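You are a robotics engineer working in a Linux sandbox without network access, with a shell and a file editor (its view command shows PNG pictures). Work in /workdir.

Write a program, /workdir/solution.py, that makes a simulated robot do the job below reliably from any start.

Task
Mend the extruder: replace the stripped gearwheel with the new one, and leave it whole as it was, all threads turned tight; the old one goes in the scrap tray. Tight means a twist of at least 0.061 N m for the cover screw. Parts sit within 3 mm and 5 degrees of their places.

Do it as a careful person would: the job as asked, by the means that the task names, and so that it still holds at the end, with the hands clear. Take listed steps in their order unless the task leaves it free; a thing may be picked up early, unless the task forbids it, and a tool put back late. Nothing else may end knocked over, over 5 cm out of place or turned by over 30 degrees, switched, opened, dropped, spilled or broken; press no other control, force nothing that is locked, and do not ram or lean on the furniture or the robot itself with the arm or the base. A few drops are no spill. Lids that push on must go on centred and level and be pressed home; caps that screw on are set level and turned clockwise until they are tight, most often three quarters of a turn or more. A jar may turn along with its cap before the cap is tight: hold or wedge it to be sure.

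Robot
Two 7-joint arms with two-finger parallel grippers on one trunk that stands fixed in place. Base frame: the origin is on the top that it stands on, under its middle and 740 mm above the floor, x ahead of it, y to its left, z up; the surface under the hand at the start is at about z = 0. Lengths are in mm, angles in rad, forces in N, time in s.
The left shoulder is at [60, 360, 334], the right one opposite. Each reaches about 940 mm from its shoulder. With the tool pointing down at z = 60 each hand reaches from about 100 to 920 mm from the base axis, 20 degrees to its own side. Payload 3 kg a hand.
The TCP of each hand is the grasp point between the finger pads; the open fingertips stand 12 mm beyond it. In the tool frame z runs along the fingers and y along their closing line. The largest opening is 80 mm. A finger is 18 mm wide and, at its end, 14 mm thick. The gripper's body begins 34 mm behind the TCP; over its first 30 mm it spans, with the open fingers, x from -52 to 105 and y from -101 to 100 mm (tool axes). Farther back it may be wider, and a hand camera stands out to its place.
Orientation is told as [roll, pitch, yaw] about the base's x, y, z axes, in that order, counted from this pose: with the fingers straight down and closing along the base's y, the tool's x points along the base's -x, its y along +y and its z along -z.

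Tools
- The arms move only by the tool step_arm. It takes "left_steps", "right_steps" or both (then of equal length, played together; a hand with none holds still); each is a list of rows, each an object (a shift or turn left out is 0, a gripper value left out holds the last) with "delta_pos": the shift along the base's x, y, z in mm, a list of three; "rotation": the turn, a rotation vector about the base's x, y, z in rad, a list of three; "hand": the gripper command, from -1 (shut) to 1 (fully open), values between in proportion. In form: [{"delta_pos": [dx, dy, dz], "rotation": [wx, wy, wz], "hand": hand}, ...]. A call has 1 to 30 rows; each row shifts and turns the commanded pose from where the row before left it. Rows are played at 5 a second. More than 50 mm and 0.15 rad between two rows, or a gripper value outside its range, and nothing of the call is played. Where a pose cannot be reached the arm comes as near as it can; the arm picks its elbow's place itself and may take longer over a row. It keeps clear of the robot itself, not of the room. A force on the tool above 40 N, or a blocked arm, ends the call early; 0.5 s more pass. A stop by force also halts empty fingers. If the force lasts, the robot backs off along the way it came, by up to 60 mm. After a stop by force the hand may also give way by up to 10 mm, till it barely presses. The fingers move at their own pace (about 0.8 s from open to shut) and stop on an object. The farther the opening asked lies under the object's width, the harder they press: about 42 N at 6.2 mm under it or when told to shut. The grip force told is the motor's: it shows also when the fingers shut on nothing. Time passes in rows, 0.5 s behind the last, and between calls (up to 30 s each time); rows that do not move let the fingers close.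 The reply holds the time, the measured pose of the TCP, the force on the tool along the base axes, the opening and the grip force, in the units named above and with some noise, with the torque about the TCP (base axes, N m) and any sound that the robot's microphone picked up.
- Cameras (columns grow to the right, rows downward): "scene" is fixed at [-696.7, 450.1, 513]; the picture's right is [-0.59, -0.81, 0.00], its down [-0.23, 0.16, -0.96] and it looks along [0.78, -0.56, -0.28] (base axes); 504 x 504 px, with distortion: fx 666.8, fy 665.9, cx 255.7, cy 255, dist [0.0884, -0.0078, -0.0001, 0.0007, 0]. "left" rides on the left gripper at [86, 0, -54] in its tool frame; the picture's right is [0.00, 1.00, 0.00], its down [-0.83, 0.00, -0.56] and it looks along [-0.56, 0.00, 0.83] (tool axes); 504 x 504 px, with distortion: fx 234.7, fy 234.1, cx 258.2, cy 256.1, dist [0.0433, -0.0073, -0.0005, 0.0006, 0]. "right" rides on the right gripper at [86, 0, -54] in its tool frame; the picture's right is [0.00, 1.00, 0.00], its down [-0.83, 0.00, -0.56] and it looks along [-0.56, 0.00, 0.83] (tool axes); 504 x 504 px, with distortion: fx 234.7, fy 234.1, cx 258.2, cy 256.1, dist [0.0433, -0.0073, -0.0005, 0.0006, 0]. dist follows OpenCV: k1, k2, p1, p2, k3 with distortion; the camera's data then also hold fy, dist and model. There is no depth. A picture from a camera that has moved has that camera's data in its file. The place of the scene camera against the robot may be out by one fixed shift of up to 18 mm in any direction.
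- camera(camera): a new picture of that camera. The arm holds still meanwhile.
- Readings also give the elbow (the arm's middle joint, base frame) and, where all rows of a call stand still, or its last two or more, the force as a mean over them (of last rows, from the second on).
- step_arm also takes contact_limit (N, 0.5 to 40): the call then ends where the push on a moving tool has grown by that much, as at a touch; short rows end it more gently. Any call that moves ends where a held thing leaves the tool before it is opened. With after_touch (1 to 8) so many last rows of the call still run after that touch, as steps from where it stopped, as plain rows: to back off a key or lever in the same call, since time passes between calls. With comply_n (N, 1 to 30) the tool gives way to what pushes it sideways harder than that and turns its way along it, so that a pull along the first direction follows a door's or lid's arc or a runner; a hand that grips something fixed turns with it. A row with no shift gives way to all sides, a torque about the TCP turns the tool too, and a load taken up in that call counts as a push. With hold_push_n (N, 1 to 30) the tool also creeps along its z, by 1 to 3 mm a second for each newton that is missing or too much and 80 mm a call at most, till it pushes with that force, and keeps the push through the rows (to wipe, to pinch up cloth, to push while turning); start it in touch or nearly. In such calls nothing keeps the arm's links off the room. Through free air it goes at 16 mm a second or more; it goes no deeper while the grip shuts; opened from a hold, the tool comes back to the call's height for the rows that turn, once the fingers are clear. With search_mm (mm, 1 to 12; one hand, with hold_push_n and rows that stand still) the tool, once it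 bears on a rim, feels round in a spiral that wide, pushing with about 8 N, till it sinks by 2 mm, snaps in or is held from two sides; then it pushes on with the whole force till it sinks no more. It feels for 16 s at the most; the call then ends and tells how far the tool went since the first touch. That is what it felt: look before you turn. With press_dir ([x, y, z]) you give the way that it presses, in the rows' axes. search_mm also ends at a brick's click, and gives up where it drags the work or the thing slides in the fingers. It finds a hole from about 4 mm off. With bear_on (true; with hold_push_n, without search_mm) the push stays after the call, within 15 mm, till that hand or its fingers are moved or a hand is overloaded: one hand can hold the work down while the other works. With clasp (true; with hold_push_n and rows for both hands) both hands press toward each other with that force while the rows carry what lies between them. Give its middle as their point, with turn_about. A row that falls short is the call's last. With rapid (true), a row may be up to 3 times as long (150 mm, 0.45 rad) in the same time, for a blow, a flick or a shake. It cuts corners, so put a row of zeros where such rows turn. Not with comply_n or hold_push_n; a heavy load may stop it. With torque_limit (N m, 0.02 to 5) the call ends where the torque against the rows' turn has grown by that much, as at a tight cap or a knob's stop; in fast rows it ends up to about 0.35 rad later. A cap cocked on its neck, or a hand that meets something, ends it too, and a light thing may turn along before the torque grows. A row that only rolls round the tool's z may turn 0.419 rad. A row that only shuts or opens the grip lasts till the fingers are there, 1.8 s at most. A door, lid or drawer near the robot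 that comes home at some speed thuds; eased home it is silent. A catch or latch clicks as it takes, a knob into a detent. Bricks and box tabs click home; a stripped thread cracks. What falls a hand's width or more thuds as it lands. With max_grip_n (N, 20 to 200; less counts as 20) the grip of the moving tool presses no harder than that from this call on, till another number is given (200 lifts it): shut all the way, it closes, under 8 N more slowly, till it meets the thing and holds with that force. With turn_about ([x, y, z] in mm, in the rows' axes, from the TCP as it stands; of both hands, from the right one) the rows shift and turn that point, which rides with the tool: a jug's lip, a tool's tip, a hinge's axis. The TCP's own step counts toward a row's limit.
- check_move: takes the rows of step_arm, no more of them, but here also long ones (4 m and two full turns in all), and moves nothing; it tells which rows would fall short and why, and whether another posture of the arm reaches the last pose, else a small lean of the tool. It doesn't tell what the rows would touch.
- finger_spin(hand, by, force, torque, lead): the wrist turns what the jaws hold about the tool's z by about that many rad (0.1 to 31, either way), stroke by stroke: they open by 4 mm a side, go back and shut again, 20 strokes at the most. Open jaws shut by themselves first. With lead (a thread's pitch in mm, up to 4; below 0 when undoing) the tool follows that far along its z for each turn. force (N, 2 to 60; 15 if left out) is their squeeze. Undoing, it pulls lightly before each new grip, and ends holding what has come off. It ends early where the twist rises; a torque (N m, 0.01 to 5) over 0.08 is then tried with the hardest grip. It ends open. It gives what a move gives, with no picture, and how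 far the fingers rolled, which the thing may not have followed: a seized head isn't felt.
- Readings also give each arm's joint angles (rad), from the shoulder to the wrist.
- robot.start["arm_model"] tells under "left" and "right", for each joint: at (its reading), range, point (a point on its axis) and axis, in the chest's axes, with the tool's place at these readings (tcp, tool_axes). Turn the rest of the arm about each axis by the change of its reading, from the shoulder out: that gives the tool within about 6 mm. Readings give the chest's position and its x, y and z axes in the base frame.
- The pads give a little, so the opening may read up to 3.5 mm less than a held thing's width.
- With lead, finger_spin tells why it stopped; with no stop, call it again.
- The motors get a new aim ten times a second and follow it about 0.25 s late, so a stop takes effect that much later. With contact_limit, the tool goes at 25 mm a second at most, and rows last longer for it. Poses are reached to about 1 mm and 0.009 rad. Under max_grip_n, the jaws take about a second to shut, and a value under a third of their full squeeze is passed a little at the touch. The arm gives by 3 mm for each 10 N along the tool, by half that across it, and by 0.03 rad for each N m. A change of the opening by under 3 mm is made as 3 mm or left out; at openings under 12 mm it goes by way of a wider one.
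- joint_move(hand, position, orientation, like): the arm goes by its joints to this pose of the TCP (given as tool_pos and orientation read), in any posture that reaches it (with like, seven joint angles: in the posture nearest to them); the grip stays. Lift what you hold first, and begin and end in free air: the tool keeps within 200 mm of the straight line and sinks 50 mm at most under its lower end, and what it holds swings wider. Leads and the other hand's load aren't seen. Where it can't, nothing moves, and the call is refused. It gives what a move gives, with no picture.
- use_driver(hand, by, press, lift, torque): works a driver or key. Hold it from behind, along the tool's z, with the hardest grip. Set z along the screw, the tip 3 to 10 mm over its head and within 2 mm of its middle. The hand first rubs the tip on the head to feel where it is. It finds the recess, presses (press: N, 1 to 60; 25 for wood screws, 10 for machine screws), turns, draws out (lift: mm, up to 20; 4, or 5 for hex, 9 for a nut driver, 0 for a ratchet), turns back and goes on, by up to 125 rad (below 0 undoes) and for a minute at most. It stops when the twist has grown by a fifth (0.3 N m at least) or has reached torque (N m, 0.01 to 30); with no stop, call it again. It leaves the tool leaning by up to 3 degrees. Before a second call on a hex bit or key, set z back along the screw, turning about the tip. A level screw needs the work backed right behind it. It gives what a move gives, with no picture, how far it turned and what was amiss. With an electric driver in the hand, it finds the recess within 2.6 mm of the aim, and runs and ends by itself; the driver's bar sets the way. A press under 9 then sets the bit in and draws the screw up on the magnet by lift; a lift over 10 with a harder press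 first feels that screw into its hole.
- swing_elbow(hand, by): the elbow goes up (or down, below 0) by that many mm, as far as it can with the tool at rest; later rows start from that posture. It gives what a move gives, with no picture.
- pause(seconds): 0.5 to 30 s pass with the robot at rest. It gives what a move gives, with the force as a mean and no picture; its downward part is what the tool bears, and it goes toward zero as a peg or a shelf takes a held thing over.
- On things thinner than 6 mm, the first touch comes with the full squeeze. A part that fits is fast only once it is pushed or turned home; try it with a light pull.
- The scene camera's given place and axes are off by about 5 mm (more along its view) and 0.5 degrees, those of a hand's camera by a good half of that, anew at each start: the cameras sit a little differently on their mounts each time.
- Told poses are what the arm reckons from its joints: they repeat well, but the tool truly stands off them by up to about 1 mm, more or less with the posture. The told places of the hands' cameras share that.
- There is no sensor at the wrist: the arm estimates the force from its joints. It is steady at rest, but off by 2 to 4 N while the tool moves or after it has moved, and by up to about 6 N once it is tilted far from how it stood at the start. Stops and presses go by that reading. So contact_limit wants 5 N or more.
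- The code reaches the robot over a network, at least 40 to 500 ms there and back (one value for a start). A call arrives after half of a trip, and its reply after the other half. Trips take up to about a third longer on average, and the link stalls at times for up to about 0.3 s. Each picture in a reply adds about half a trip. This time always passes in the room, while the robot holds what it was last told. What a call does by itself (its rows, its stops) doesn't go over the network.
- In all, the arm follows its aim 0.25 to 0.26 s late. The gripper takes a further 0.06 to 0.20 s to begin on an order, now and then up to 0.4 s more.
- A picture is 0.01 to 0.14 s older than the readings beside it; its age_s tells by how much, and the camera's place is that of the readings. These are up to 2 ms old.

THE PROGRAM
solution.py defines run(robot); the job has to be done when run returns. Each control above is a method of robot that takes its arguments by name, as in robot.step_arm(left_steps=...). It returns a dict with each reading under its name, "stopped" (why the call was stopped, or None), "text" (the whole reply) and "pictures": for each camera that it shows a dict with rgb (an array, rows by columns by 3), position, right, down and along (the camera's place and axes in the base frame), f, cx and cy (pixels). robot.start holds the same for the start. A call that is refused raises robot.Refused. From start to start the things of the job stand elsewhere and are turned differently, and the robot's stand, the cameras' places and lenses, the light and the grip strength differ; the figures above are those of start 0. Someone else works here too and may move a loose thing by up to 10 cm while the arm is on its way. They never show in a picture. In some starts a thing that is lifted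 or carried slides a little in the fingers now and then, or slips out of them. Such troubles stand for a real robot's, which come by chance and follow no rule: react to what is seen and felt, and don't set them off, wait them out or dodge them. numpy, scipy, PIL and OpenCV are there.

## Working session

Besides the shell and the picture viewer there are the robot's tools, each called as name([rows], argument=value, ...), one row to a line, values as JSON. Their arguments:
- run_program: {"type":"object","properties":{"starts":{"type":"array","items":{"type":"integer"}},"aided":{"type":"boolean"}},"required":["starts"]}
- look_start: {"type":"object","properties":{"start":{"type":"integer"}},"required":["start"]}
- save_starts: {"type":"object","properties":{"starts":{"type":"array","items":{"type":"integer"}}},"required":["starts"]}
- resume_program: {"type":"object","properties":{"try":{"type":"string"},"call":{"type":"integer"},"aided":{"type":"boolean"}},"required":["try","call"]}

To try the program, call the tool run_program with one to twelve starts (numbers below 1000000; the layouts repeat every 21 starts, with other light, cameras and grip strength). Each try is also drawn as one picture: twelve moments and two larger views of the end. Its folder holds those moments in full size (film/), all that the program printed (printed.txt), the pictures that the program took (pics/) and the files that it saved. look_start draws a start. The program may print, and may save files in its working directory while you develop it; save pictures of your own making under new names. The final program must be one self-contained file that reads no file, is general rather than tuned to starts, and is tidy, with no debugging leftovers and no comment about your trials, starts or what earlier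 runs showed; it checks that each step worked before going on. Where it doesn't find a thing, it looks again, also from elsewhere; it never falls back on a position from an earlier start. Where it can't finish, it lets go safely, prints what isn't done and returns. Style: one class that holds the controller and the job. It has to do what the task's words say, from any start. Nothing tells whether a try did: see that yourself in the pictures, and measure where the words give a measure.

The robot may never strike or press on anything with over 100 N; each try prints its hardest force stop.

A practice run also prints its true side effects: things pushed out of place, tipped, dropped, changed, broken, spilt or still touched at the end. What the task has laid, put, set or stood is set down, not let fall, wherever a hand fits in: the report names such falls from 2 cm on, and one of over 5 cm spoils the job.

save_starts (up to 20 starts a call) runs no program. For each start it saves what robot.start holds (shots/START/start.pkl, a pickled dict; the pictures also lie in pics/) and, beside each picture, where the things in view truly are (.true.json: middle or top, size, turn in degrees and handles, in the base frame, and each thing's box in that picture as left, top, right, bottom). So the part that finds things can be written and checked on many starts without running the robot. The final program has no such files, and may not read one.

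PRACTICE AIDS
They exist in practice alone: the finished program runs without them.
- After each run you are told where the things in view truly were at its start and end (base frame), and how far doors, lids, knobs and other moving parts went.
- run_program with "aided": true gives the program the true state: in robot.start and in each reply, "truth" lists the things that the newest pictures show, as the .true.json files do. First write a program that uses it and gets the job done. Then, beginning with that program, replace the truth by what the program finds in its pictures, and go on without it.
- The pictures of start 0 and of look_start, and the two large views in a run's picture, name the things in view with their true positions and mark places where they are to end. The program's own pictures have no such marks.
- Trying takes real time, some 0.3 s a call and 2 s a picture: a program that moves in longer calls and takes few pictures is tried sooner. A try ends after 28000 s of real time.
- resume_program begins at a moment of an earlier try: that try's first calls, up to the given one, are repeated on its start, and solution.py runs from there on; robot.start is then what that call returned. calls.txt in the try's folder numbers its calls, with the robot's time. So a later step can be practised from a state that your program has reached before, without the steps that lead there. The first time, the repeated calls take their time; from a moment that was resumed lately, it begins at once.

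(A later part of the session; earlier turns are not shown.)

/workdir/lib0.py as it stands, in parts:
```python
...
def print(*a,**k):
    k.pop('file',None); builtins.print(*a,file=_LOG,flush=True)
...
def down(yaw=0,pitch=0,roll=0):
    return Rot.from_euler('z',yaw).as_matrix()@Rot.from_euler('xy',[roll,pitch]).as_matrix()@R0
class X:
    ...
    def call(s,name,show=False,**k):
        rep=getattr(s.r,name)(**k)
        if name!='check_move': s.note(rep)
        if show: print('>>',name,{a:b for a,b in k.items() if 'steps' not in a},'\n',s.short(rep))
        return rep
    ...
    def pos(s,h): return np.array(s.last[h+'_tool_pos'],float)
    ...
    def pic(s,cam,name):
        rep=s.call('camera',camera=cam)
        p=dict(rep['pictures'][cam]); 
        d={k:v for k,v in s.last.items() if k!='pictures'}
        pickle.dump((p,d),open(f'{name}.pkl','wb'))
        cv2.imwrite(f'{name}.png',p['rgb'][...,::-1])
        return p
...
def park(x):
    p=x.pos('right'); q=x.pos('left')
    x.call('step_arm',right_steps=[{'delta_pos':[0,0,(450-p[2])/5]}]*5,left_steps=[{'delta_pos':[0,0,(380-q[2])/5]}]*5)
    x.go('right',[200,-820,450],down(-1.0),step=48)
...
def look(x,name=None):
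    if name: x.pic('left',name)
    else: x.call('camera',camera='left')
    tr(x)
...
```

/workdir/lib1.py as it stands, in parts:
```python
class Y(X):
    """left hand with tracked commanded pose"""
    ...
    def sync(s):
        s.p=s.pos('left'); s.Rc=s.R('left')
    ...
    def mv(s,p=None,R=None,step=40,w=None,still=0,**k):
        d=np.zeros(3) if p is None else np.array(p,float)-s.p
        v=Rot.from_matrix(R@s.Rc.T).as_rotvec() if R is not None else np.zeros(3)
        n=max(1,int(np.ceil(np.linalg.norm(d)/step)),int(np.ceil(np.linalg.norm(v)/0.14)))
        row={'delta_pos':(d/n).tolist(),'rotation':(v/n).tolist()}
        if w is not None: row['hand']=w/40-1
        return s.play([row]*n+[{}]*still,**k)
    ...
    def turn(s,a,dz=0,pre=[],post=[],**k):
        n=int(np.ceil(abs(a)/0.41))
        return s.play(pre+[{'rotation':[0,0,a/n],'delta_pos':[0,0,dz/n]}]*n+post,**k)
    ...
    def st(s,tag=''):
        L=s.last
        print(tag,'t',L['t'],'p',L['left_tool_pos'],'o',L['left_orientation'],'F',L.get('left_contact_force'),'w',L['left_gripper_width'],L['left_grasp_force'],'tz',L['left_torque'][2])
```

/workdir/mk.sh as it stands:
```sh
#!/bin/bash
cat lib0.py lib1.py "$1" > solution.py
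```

```bash
cd /workdir && cat > e16.py <<'E'
def g(x):
    x.call('camera',camera='left')
    return ' '.join(f"{t['name'].split()[-1][:4]}{[int(v) for v in t['centre']]} y{t['yaw']:.0f} t{t['tilt']}" for t in x.last['truth'] if t['name'] in('gearwheel','extruder body','extruder cover','cover screw'))
def tight(x,px,py):
    x.mv([px,py,112],down(-1.5),w=16)
    x.turn(1.9)
    x.mv([px,py,96.5],step=5)
    for k in range(9):
        x.g(0); 
        x.turn(-4.9,dz=-min(4.9/6.283*0.8,max(0,x.p[2]-92.4)))
        x.st(f'stroke {k}')
        if k>6:
            T=[x.call('pause',seconds=0.5)['left_torque'][2] for i in range(12)]
        x.g(16)
        if k>6:
            U=[x.call('pause',seconds=0.5)['left_torque'][2] for i in range(12)]
            print('torque',np.mean(T),np.std(T),np.mean(U),np.std(U))
        print('     ',g(x))
        x.turn(4.9)
    x.mv([px,py,120],step=10)
    x.turn(-1.9)
@safe
def run(robot):
    x=Y(robot); h='left'
    D=down(-np.pi/2)
    x.g(36); print(g(x))
    x.mv([253,-210,120],D,step=10)
    x.mv([150,-100,120],w=60); x.mv([150,-100,17],step=15); x.g(0); x.st('cover')
    x.mv([150,-100,110],step=15); x.mv([253,-205,110],step=25); x.mv([253,-205,92],step=10)
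    for dy,ox,oy in [(0,0,0),(0,1,0),(0,0,-1.5),(2,0,0),(0,-2,0),(0,0,0)]:
        D=down(-np.pi/2+np.radians(dy))
        x.mv([x.p[0],x.p[1],92],step=5)
        x.mv([253+ox,-205+oy,92],D)
        x.mv([253+ox,-205+oy,77],step=1,contact_limit=6); x.st(str((dy,ox,oy))); print('     ',g(x))
    x.g(60); print('     ',g(x))
    x.mv([253,-205,120],step=10); look(x,'a0')
    tight(x,253,-178)
    look(x,'a1')
E
./mk.sh e16.py
```

```text
(no output)
```

resume_program(try="019_start6", call=155, aided=true)

```text
start 6: the program ran to its end; ended at 459 s after 136 calls; force stops 0; side effects: none; picture: runs/021_start6/film.png
truly, at the start (base frame, mm): gearwheel middle [318.0, -357.0, 16.0], turned 18.0 degrees; extruder cover middle [253.0, -205.0, 70.0], turned -90.0 degrees; cover screw middle [253.0, -178.0, 75.0], turned -90.0 degrees; cover screw middle [253.0, -232.0, 75.0], turned -90.0 degrees; stripped gearwheel middle [253.0, -210.0, 62.0], turned -90.0 degrees; scrap top [248.0, -55.0, 4.0], turned -90.0 degrees; red hex driver middle [270.0, -441.0, 78.0], turned -88.0 degrees; blue hex driver middle [363.0, 90.0, 83.0], turned -90.0 degrees; extruder leaflet middle [478.0, -230.0, 133.0], turned -84.0 degrees; tool stand middle [235.0, -396.0, 23.0], turned -88.0 degrees; purple knob middle [225.0, -551.0, 10.0], turned -75.0 degrees; fan grille middle [258.0, 105.0, 16.0], turned -90.0 degrees; scrap tray middle [248.0, -55.0, 13.0], turned -90.0 degrees; front cowl middle [345.0, 205.0, 15.0], turned -90.0 degrees; extruder body middle [253.0, -205.0, 37.0], turned -90.0 degrees; print head leaflet middle [532.0, 335.0, 133.0], turned -90.0 degrees
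truly, at the end (base frame, mm): gearwheel middle [252.0, -215.0, 62.0], turned 16.0 degrees; extruder cover middle [265.0, -126.0, 16.0], turned -2.0 degrees; cover screw middle [292.0, -135.0, 7.0], turned -65.0 degrees; stripped gearwheel middle [248.0, -55.0, 20.0], turned -90.0 degrees; scrap top [248.0, -55.0, 4.0], turned -90.0 degrees; extruder body middle [252.0, -210.0, 37.0], turned -90.0 degrees; scrap tray middle [248.0, -55.0, 13.0], turned -90.0 degrees; extruder leaflet middle [478.0, -230.0, 133.0], turned -84.0 degrees; tool stand middle [235.0, -396.0, 23.0], turned -88.0 degrees; red hex driver middle [270.0, -441.0, 78.0], turned -88.0 degrees; blue hex driver middle [363.0, 90.0, 83.0], turned -90.0 degrees; fan grille middle [258.0, 105.0, 16.0], turned -90.0 degrees; cowl screw middle [253.0, 179.0, 17.0], turned -90.0 degrees; purple knob middle [225.0, -551.0, 10.0], turned -75.0 degrees; front cowl middle [345.0, 205.0, 15.0], turned -90.0 degrees; brown mailer left inner wall middle [95.0, -568.0, 2.0], turned to 0.0 degrees (shut 90.0, open 0.0)
truly, parts that move: brown mailer left inner wall turns from 90 (shut) to 0 (open) degrees: 0 at the start, 0 to 0 on the way, 0 at the end
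```

```bash
cd /workdir && d=$(ls -d runs/* | tail -1); echo $d; cat $d/log.txt | sed 's/; cove.*; old/; old/' | grep -v '^STOP' | cut -c1-170; tail -1 $d/calls.txt
```

```text
runs/021_start6
gear[253, -210, 62] y18 t0 cove[150, -100, 8] y-90 t0 scre[150, -73, 13] y52 t0 scre[151, -127, 13] y-22 t0 body[253, -205, 37] y-90 t0
cover t 271.6 p [149.7, -99.0, 14.1] o [-0.002, 0.002, -1.572] F [0.0, 1.0, 2.9] w 39.5 31.8 tz 0.09
(0, 0, 0) t 281.8 p [252.7, -204.4, 79.4] o [-0.002, 0.002, -1.573] F [-0.6, 0.9, 2.1] w 39.4 31.0 tz 0.04
      gear[253, -210, 62] y18 t0 cove[253, -205, 73] y-90 t0 scre[253, -178, 80] y52 t0 scre[253, -232, 80] y-32 t0 body[253, -205, 37] y-90 t0
(0, 1, 0) t 287.6 p [254.4, -205.7, 83.8] o [-0.002, 0.0, -1.573] F [-1.0, 0.0, 2.2] w 39.4 31.5 tz 0.02
      gear[252, -216, 62] y15 t0 cove[254, -206, 77] y-90 t0 scre[255, -179, 83] y52 t0 scre[254, -234, 83] y-8 t0 body[252, -210, 37] y-90 t0
(0, 0, -1.5) t 292.9 p [252.6, -206.3, 83.6] o [0.005, -0.004, -1.564] F [-0.4, 0.5, 3.6] w 39.4 31.4 tz 0.01
      gear[252, -216, 62] y15 t0 cove[253, -207, 77] y-90 t1 scre[253, -180, 82] y52 t1 scre[252, -235, 83] y-8 t1 body[252, -210, 37] y-90 t0
(2, 0, 0) t 298.3 p [253.1, -204.8, 83.7] o [-0.002, 0.002, -1.538] F [-0.7, 1.3, 3.8] w 39.4 31.2 tz 0.04
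      gear[252, -216, 62] y15 t0 cove[253, -206, 77] y-88 t0 scre[252, -178, 83] y54 t0 scre[253, -234, 83] y-6 t0 body[252, -210, 37] y-90 t0
(0, -2, 0) t 303.7 p [251.4, -205.1, 83.8] o [-0.002, 0.002, -1.571] F [-0.7, 1.1, 2.6] w 39.4 31.8 tz 0.04
      gear[252, -216, 62] y15 t0 cove[251, -206, 77] y-90 t0 scre[251, -178, 83] y52 t0 scre[250, -234, 83] y-8 t0 body[252, -210, 37] y-90 t0
(0, 0, 0) t 309.0 p [252.6, -205.2, 83.5] o [0.005, -0.003, -1.571] F [-1.9, 0.5, 2.6] w 39.4 31.9 tz -0.16
      gear[252, -216, 62] y15 t0 cove[252, -206, 77] y-90 t1 scre[253, -179, 82] y52 t1 scre[252, -234, 83] y-8 t1 body[252, -210, 37] y-90 t0
      gear[252, -216, 62] y15 t0 cove[253, -206, 76] y-90 t7 scre[253, -178, 80] y51 t13 scre[252, -232, 85] y-8 t7 body[252, -210, 37] y-90 t0
   T gear [252, -216, 62] y15.0 t0 ; old [248, -55, 20] y-90.0 t0 ; body [252, -210, 37] y-90.0 t0
stroke 0 t 321.7 p [252.9, -177.8, 96.2] o [-0.006, 0.002, 1.782] F [-0.7, 0.6, 0.7] w 6.3 31.7 tz -0.02
      gear[252, -216, 62] y15 t0 cove[253, -205, 76] y-90 t7 scre[253, -177, 78] y134 t5 scre[252, -230, 85] y-8 t7 body[252, -210, 37] y-90 t0
stroke 1 t 331.2 p [252.8, -177.2, 95.1] o [-0.003, -0.003, 1.77] F [-0.9, 1.1, 1.7] w 0.0 23.1 tz 0.12
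      gear[252, -215, 62] y16 t0 cove[265, -126, 16] y-2 t154 scre[238, -143, 8] y146 t25 scre[292, -135, 7] y-65 t120 body[252, -210, 37] y-90 t0
stroke 2 t 339.9 p [252.9, -177.7, 95.2] o [-0.007, 0.002, 1.777] F [-2.2, 1.1, 1.7] w 0.0 25.1 tz -0.01
      gear[252, -215, 62] y16 t0 cove[265, -126, 16] y-2 t154 scre[238, -143, 8] y146 t25 scre[292, -135, 7] y-65 t120 body[252, -210, 37] y-90 t0
stroke 3 t 348.9 p [252.5, -177.6, 94.5] o [-0.003, -0.002, 1.773] F [-1.0, 0.3, 1.4] w 0.0 24.7 tz 0.1
      gear[252, -215, 62] y16 t0 cove[265, -126, 16] y-2 t154 scre[238, -143, 8] y146 t25 scre[292, -135, 7] y-65 t120 body[252, -210, 37] y-90 t0
stroke 4 t 357.8 p [252.9, -178.0, 93.8] o [-0.004, 0.0, 1.775] F [-0.3, 0.3, 1.4] w 0.0 24.9 tz 0.01
      gear[252, -215, 62] y16 t0 cove[265, -126, 16] y-2 t154 scre[238, -143, 8] y146 t25 scre[292, -135, 7] y-65 t120 body[252, -210, 37] y-90 t0
stroke 5 t 366.7 p [252.6, -177.5, 93.3] o [-0.004, 0.0, 1.773] F [-0.2, 0.3, 1.2] w 0.0 24.7 tz 0.01
      gear[252, -215, 62] y16 t0 cove[265, -126, 16] y-2 t154 scre[238, -143, 8] y146 t25 scre[292, -135, 7] y-65 t120 body[252, -210, 37] y-90 t0
stroke 6 t 375.4 p [253.2, -177.5, 93.0] o [0.0, -0.002, 1.775] F [-2.3, 0.9, 0.4] w 0.0 24.7 tz 0.16
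      gear[252, -215, 62] y16 t0 cove[265, -126, 16] y-2 t154 scre[238, -143, 8] y146 t25 scre[292, -135, 7] y-65 t120 body[252, -210, 37] y-90 t0
stroke 7 t 384.3 p [252.1, -177.7, 93.0] o [-0.007, 0.0, 1.771] F [-1.5, 1.3, 0.2] w 0.0 24.5 tz 0.06
torque 0.03166666666666667 0.005527707983925667 0.027500000000000007 0.005951190357119041
      gear[252, -215, 62] y16 t0 cove[265, -126, 16] y-2 t154 scre[238, -143, 8] y146 t25 scre[292, -135, 7] y-65 t120 body[252, -210, 37] y-90 t0
stroke 8 t 422.1 p [252.7, -177.9, 93.1] o [-0.005, 0.005, 1.777] F [-1.0, 0.7, 1.1] w 0.0 25.1 tz 0.11
torque 0.12249999999999998 0.005951190357119045 0.12833333333333333 0.005527707983925671
      gear[252, -215, 62] y16 t0 cove[265, -126, 16] y-2 t154 scre[238, -143, 8] y146 t25 scre[292, -135, 7] y-65 t120 body[252, -210, 37] y-90 t0
   T gear [252, -215, 62] y16.0 t0 ; old [248, -55, 20] y-90.0 t0 ; body [252, -210, 37] y-90.0 t0
291 458.9 s camera
```

```bash
cd /workdir && python3 - <<'E'
s=open('e16.py').read()
s=s.replace("    x.g(36); print(g(x))","    x.p=np.array([253,-210,64.]); x.Rc=D\n    x.mv([253,-210,66.5]); x.g(36); print(g(x))")
a=s.index("    for dy,ox,oy"); b=s.index("    x.g(60)")
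s=s[:a]+"""    for z in (88,86,84,83,82,81,80,79):
        x.mv([253,-205,z],step=1,still=2); x.st(str(z)); print('     ',g(x))
    look(x,'a2')
"""+s[b:]
s=s.replace("for i in range(12)","for i in range(3)").replace("k>6","k>5").replace("range(9)","range(10)")
open('e16.py','w').write(s)
E
./mk.sh e16.py
```

```text
(no output)
```

resume_program(try="019_start6", call=155, aided=true)

```text
start 6: the program ran to its end; ended at 426 s after 111 calls; force stops 0; side effects: none; picture: runs/022_start6/film.png
truly, at the start (base frame, mm): gearwheel middle [318.0, -357.0, 16.0], turned 18.0 degrees; extruder cover middle [253.0, -205.0, 70.0], turned -90.0 degrees; cover screw middle [253.0, -178.0, 75.0], turned -90.0 degrees; cover screw middle [253.0, -232.0, 75.0], turned -90.0 degrees; stripped gearwheel middle [253.0, -210.0, 62.0], turned -90.0 degrees; scrap top [248.0, -55.0, 4.0], turned -90.0 degrees; red hex driver middle [270.0, -441.0, 78.0], turned -88.0 degrees; blue hex driver middle [363.0, 90.0, 83.0], turned -90.0 degrees; extruder leaflet middle [478.0, -230.0, 133.0], turned -84.0 degrees; tool stand middle [235.0, -396.0, 23.0], turned -88.0 degrees; purple knob middle [225.0, -551.0, 10.0], turned -75.0 degrees; fan grille middle [258.0, 105.0, 16.0], turned -90.0 degrees; scrap tray middle [248.0, -55.0, 13.0], turned -90.0 degrees; front cowl middle [345.0, 205.0, 15.0], turned -90.0 degrees; extruder body middle [253.0, -205.0, 37.0], turned -90.0 degrees; print head leaflet middle [532.0, 335.0, 133.0], turned -90.0 degrees
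truly, at the end (base frame, mm): gearwheel middle [253.0, -209.0, 62.0], turned 18.0 degrees; extruder cover middle [253.0, -205.0, 70.0], turned -91.0 degrees; cover screw middle [253.0, -178.0, 75.0], turned 154.0 degrees; cover screw middle [253.0, -232.0, 80.0], turned -21.0 degrees; stripped gearwheel middle [248.0, -55.0, 20.0], turned -90.0 degrees; scrap top [248.0, -55.0, 4.0], turned -90.0 degrees; extruder body middle [253.0, -205.0, 37.0], turned -90.0 degrees; scrap tray middle [248.0, -55.0, 13.0], turned -90.0 degrees; extruder leaflet middle [478.0, -230.0, 133.0], turned -84.0 degrees; tool stand middle [235.0, -396.0, 23.0], turned -88.0 degrees; red hex driver middle [270.0, -441.0, 78.0], turned -88.0 degrees; blue hex driver middle [363.0, 90.0, 83.0], turned -90.0 degrees; fan grille middle [258.0, 105.0, 16.0], turned -90.0 degrees; cowl screw middle [253.0, 179.0, 17.0], turned -90.0 degrees; purple knob middle [225.0, -551.0, 10.0], turned -75.0 degrees; front cowl middle [345.0, 205.0, 15.0], turned -90.0 degrees
truly, parts that move: brown mailer left inner wall turns from 90 (shut) to 0 (open) degrees: 0 at the start, 0 to 0 on the way, 0 at the end
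```

```bash
cd /workdir && d=$(ls -d runs/* | tail -1); echo $d; cat $d/log.txt | sed 's/; cove.*; old/; old/; s/gear\[253, -210, 62\]//' | grep -v '^STOP' | cut -c1-170; tail -1 $d/calls.txt
```

```text
runs/022_start6
 y18 t0 cove[150, -100, 8] y-90 t0 scre[150, -73, 13] y52 t0 scre[151, -127, 13] y-22 t0 body[253, -205, 37] y-90 t0
cover t 272.1 p [149.5, -99.8, 16.7] o [0.0, 0.0, -1.573] F [-1.7, 0.2, 2.3] w 39.3 32.2 tz 0.04
88 t 279.2 p [252.9, -204.8, 87.7] o [0.0, 0.0, -1.573] F [-0.7, 0.7, 2.3] w 39.3 32.0 tz 0.02
       y18 t0 cove[253, -205, 79] y-90 t0 scre[253, -178, 84] y52 t0 scre[253, -232, 84] y-21 t0 body[253, -205, 37] y-90 t0
86 t 281.2 p [252.6, -204.9, 86.4] o [0.0, 0.0, -1.573] F [-0.5, 0.7, 1.9] w 39.3 31.5 tz -0.01
       y18 t0 cove[253, -205, 77] y-90 t0 scre[253, -178, 83] y52 t0 scre[253, -232, 83] y-21 t0 body[253, -205, 37] y-90 t0
84 t 283.2 p [253.0, -204.7, 83.6] o [0.0, 0.001, -1.573] F [-0.8, 0.5, 0.6] w 39.3 32.1 tz -0.02
       y18 t0 cove[253, -205, 75] y-90 t0 scre[252, -178, 80] y52 t0 scre[253, -232, 80] y-20 t0 body[253, -205, 37] y-89 t0
83 t 285.0 p [252.9, -204.6, 82.3] o [0.0, 0.0, -1.573] F [-0.8, 0.4, 1.0] w 39.3 31.6 tz -0.01
       y18 t0 cove[253, -205, 74] y-90 t0 scre[252, -178, 80] y52 t0 scre[253, -232, 80] y-20 t0 body[253, -205, 37] y-89 t0
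82 t 286.8 p [252.9, -204.6, 82.4] o [0.0, 0.0, -1.573] F [-0.9, 0.4, 1.0] w 39.3 31.7 tz 0.0
       y18 t0 cove[253, -205, 74] y-90 t0 scre[252, -178, 80] y52 t0 scre[253, -232, 80] y-20 t0 body[253, -205, 37] y-89 t0
81 t 288.7 p [252.8, -204.6, 81.2] o [-0.002, 0.001, -1.573] F [-1.2, 0.1, 1.6] w 39.3 31.9 tz 0.06
       y18 t0 cove[253, -205, 73] y-90 t0 scre[252, -178, 80] y52 t0 scre[253, -232, 80] y-20 t0 body[253, -205, 37] y-89 t0
80 t 290.6 p [252.7, -204.6, 80.0] o [-0.002, 0.001, -1.573] F [-1.3, 0.4, 1.3] w 39.3 31.7 tz 0.04
       y18 t0 cove[253, -205, 71] y-90 t0 scre[252, -178, 80] y52 t0 scre[253, -232, 80] y-20 t0 body[253, -205, 37] y-89 t0
79 t 292.4 p [252.7, -204.7, 79.2] o [0.0, 0.0, -1.573] F [-1.0, 0.7, 2.5] w 39.3 31.2 tz 0.04
       y18 t0 cove[253, -205, 70] y-90 t0 scre[252, -178, 80] y52 t0 scre[253, -232, 80] y-20 t0 body[253, -205, 37] y-89 t0
   T gear [253, -210, 62] y18.0 t0 ; old [248, -55, 20] y-90.0 t0 ; body [253, -205, 37] y-89.0 t0
       y18 t0 cove[253, -205, 70] y-90 t0 scre[252, -178, 80] y52 t0 scre[253, -232, 80] y-20 t0 body[253, -205, 37] y-89 t0
   T gear [253, -210, 62] y18.0 t0 ; old [248, -55, 20] y-90.0 t0 ; body [253, -205, 37] y-89.0 t0
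stroke 0 t 305.2 p [252.3, -177.6, 96.1] o [0.002, -0.002, 1.775] F [-1.6, 1.9, 5.4] w 6.2 32.0 tz 0.14
       y18 t0 cove[253, -205, 70] y-90 t0 scre[252, -178, 79] y132 t0 scre[253, -232, 80] y-20 t0 body[252, -205, 37] y-89 t0
stroke 1 t 314.2 p [252.2, -177.1, 95.2] o [0.0, -0.004, 1.773] F [-3.6, 3.4, 2.0] w 6.4 31.5 tz 0.03
      gear[253, -209, 62] y18 t0 cove[253, -205, 70] y-90 t0 scre[252, -177, 79] y-167 t0 scre[253, -231, 80] y-20 t0 body[253, -204, 37] y-89 t0
stroke 2 t 323.3 p [252.0, -177.5, 94.2] o [-0.004, -0.003, 1.777] F [-3.2, 5.1, 1.3] w 7.1 32.0 tz 0.01
      gear[252, -209, 62] y19 t0 cove[252, -204, 70] y-90 t0 scre[252, -177, 78] y-96 t0 scre[253, -231, 80] y-20 t0 body[252, -204, 37] y-89 t0
stroke 3 t 332.9 p [252.2, -176.5, 94.4] o [-0.002, -0.002, 1.777] F [-2.7, 6.3, 3.6] w 6.9 31.8 tz 0.03
      gear[252, -209, 62] y19 t0 cove[252, -204, 70] y-90 t0 scre[252, -177, 77] y-17 t0 scre[253, -231, 80] y-20 t0 body[252, -204, 37] y-89 t0
stroke 4 t 342.8 p [252.4, -177.0, 93.5] o [-0.002, -0.005, 1.782] F [-3.8, 6.7, 3.3] w 6.2 32.1 tz -0.01
      gear[253, -209, 62] y18 t0 cove[253, -204, 70] y-90 t0 scre[252, -177, 77] y72 t0 scre[253, -231, 80] y-20 t0 body[253, -204, 37] y-89 t0
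stroke 5 t 351.9 p [252.9, -177.2, 93.1] o [-0.005, -0.006, 1.777] F [-2.5, 6.7, 1.1] w 6.2 31.5 tz 0.08
      gear[253, -209, 62] y18 t0 cove[253, -204, 70] y-90 t0 scre[253, -177, 76] y132 t0 scre[253, -231, 80] y-21 t0 body[253, -204, 37] y-90 t0
stroke 6 t 361.0 p [252.8, -177.3, 92.4] o [-0.006, 0.0, 1.773] F [-1.2, 5.4, 2.3] w 6.2 31.1 tz 0.08
torque 0.10666666666666667 0.004714045207910314 0.11333333333333333 0.004714045207910314
      gear[253, -209, 62] y18 t0 cove[253, -204, 70] y-90 t0 scre[253, -177, 75] y-168 t0 scre[253, -231, 80] y-21 t0 body[253, -204, 37] y-90 t0
stroke 7 t 377.8 p [253.3, -177.9, 93.1] o [-0.005, -0.002, 1.777] F [-1.1, 4.4, 3.3] w 6.9 32.0 tz -0.04
torque -0.04666666666666667 0.009428090415820631 -0.02666666666666667 0.004714045207910316
      gear[253, -209, 62] y18 t0 cove[253, -204, 70] y-90 t0 scre[253, -177, 75] y156 t0 scre[253, -231, 80] y-21 t0 body[253, -204, 37] y-90 t0
stroke 8 t 394.2 p [253.4, -177.9, 93.1] o [-0.005, -0.002, 1.782] F [-2.1, 3.8, 2.0] w 6.9 32.2 tz -0.05
torque -0.02666666666666667 0.012472191289246473 -0.01 0.0
      gear[253, -209, 62] y18 t0 cove[253, -205, 70] y-90 t0 scre[253, -178, 75] y155 t0 scre[253, -232, 80] y-21 t0 body[253, -205, 37] y-90 t0
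stroke 9 t 410.6 p [253.4, -177.4, 92.9] o [-0.002, -0.002, 1.778] F [2.0, 3.9, 1.8] w 6.9 31.6 tz -0.02
torque 0.0033333333333333335 0.004714045207910317 -0.036666666666666674 0.004714045207910318
      gear[253, -209, 62] y18 t0 cove[253, -205, 70] y-91 t0 scre[253, -178, 75] y154 t0 scre[253, -232, 80] y-21 t0 body[253, -205, 37] y-90 t0
   T gear [253, -209, 62] y18.0 t0 ; old [248, -55, 20] y-90.0 t0 ; body [253, -205, 37] y-90.0 t0
266 426.0 s camera
```

```bash
cd /workdir && cat > e17.py <<'E'
NAMES={'gearwheel':'new','extruder body':'body','extruder cover':'cov','cover screw':'scr','stripped gearwheel':'old','scrap tray':'tray','red hex driver':'drv'}
class Q(Y):
    def note(s,rep):
        super().note(rep)
        odd=[k for k in rep if not k.startswith(('left_','right_','chest','left joints','right joints')) and k not in('t','text','stopped','pictures','truth','arm_model')]
        if odd: print('ODD',rep.get('t'),{k:rep[k] for k in odd})
        return rep
    def T(s,tag='',pic=None):
        if pic: s.pic('left',pic)
        else: s.call('camera',camera='left')
        out=[]
        if not hasattr(s,'seen'): s.seen={}
        for i,t in enumerate(s.last['truth']):
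            if t['name'] in NAMES:
                k=NAMES[t['name']]; d=f"{[int(v) for v in t['centre']]}y{t['yaw']:.0f}t{t['tilt']}".replace(' ','')
                if k=='scr' or s.seen.get(k)!=d: out.append(k+d)
                s.seen[k]=d
        print(f"{tag:8s} t={s.last['t']} p={np.round(s.pos('left')).astype(int).tolist()} w={s.last['left_gripper_width']}",' '.join(out))
    def at(s,n): return np.array(s.truth[n][-1]['centre'],float)
    def carry(s,p,**k):
        r=s.mv(p,**k)
        if r['stopped'] and 'left the tool' in r['stopped']:
            s.call('pause',seconds=1); s.T('LOST','lost0'); s.g(60); s.mv([s.p[0],s.p[1],170]); s.T('LOST','lost1'); s.pic('scene','lost2'); raise SystemExit
def undo(x,px,py):
    x.mv([px,py,110],down(-1.5),w=16)
    x.turn(-3.3); x.T('scr')
    x.mv([px,py,91.5],step=5)
    for k in range(7):
        x.g(0); x.turn(5.45,dz=0.68); x.g(16)
        if k<6: x.turn(-5.45)
    x.mv([px,py,120],step=10)
    x.turn(-2.15)
def job(x):
    D=down(-np.pi/2)
    park(x); x.sync()
    x.mv([290,-180,380],down(0,0.45)); x.T('over','over')
    e=x.at('extruder body'); x.mv([e[0],e[1],200],down(-1.0));  x.mv([e[0],e[1],130],down(-1.5)); x.T('near'); e=x.at('extruder body')
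    undo(x,e[0],e[1]+27); x.T('undone'); e=x.at('extruder body')
    undo(x,e[0],e[1]-27); x.T('undone'); e=x.at('extruder body')
    x.mv([e[0],e[1],120],D,w=60); x.mv([e[0],e[1],80],step=10); x.g(0); x.T('grip')
    x.carry([e[0],e[1],90],step=1.5,contact_limit=7); x.T('lift')
    x.carry([e[0],e[1],103],step=5); x.T('lift')
    g=x.at('gearwheel')
    P=np.array([e[0]-110,e[1]+(30 if g[0]>200 or abs(g[1]-e[1]-30)>90 else -50)])
    x.carry([*P,103],step=20); x.T('carried'); x.carry([*P,24],step=20); x.T('low')
    x.carry([*P,14],step=1.5,contact_limit=6); x.g(56); x.mv([*P,110],step=20); x.T('parked')
    e=x.at('extruder body')
    x.mv([e[0],e[1]-5,110],w=40); x.T('ov old'); o=x.at('stripped gearwheel'); x.mv([o[0],o[1],67],step=10); x.g(0); x.T('grip')
    x.carry([o[0],o[1],103],step=6); x.T('lift'); t=x.at('scrap tray')
    x.carry([t[0],t[1],103],step=20); x.T('carried'); t=x.at('scrap tray'); x.carry([t[0],t[1],33],step=20); x.T('low')
    x.carry([t[0],t[1],20],step=1.5,contact_limit=6); x.g(36); x.mv([t[0],t[1],130],step=20); x.T('scrapped')
    g=x.at('gearwheel')
    x.mv([g[0],g[1],130],w=45); x.T('ov new'); g=x.at('gearwheel'); x.mv([g[0],g[1],70],step=20); x.T('ov new');  g=x.at('gearwheel')
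    x.mv([g[0],g[1],g[2]+4.5],step=10); x.T('at new'); x.g(0); x.T('grip')
    x.carry([g[0],g[1],103],step=15); x.T('lift'); e=x.at('extruder body')
    x.carry([e[0],e[1]-5,103],step=20); x.T('carried'); e=x.at('extruder body'); x.carry([e[0],e[1]-5,79],step=8); x.T('low')
    x.carry([e[0],e[1]-5,64],step=1,contact_limit=6); x.T('in'); x.g(36); x.mv([e[0],e[1]-5,110],step=10); x.T('free')
    c=x.at('extruder cover'); x.mv([c[0],c[1],110],w=60); x.T('ov cov'); c=x.at('extruder cover'); x.mv([c[0],c[1],17],step=15); x.T('at cov'); x.g(0); x.T('grip')
    x.carry([c[0],c[1],103],step=15); x.T('lift'); e=x.at('extruder body')
    x.carry([e[0],e[1],103],step=20); x.T('carried'); x.carry([e[0],e[1],90],step=8); x.carry([e[0],e[1],77],step=1,contact_limit=6); x.T('on')
    x.g(56); x.mv([e[0],e[1],130],step=10); x.T('end','end')
@safe
def run(robot):
    try: job(Q(robot))
    except SystemExit: pass
E
./mk.sh e17.py
```

```text
(no output)
```

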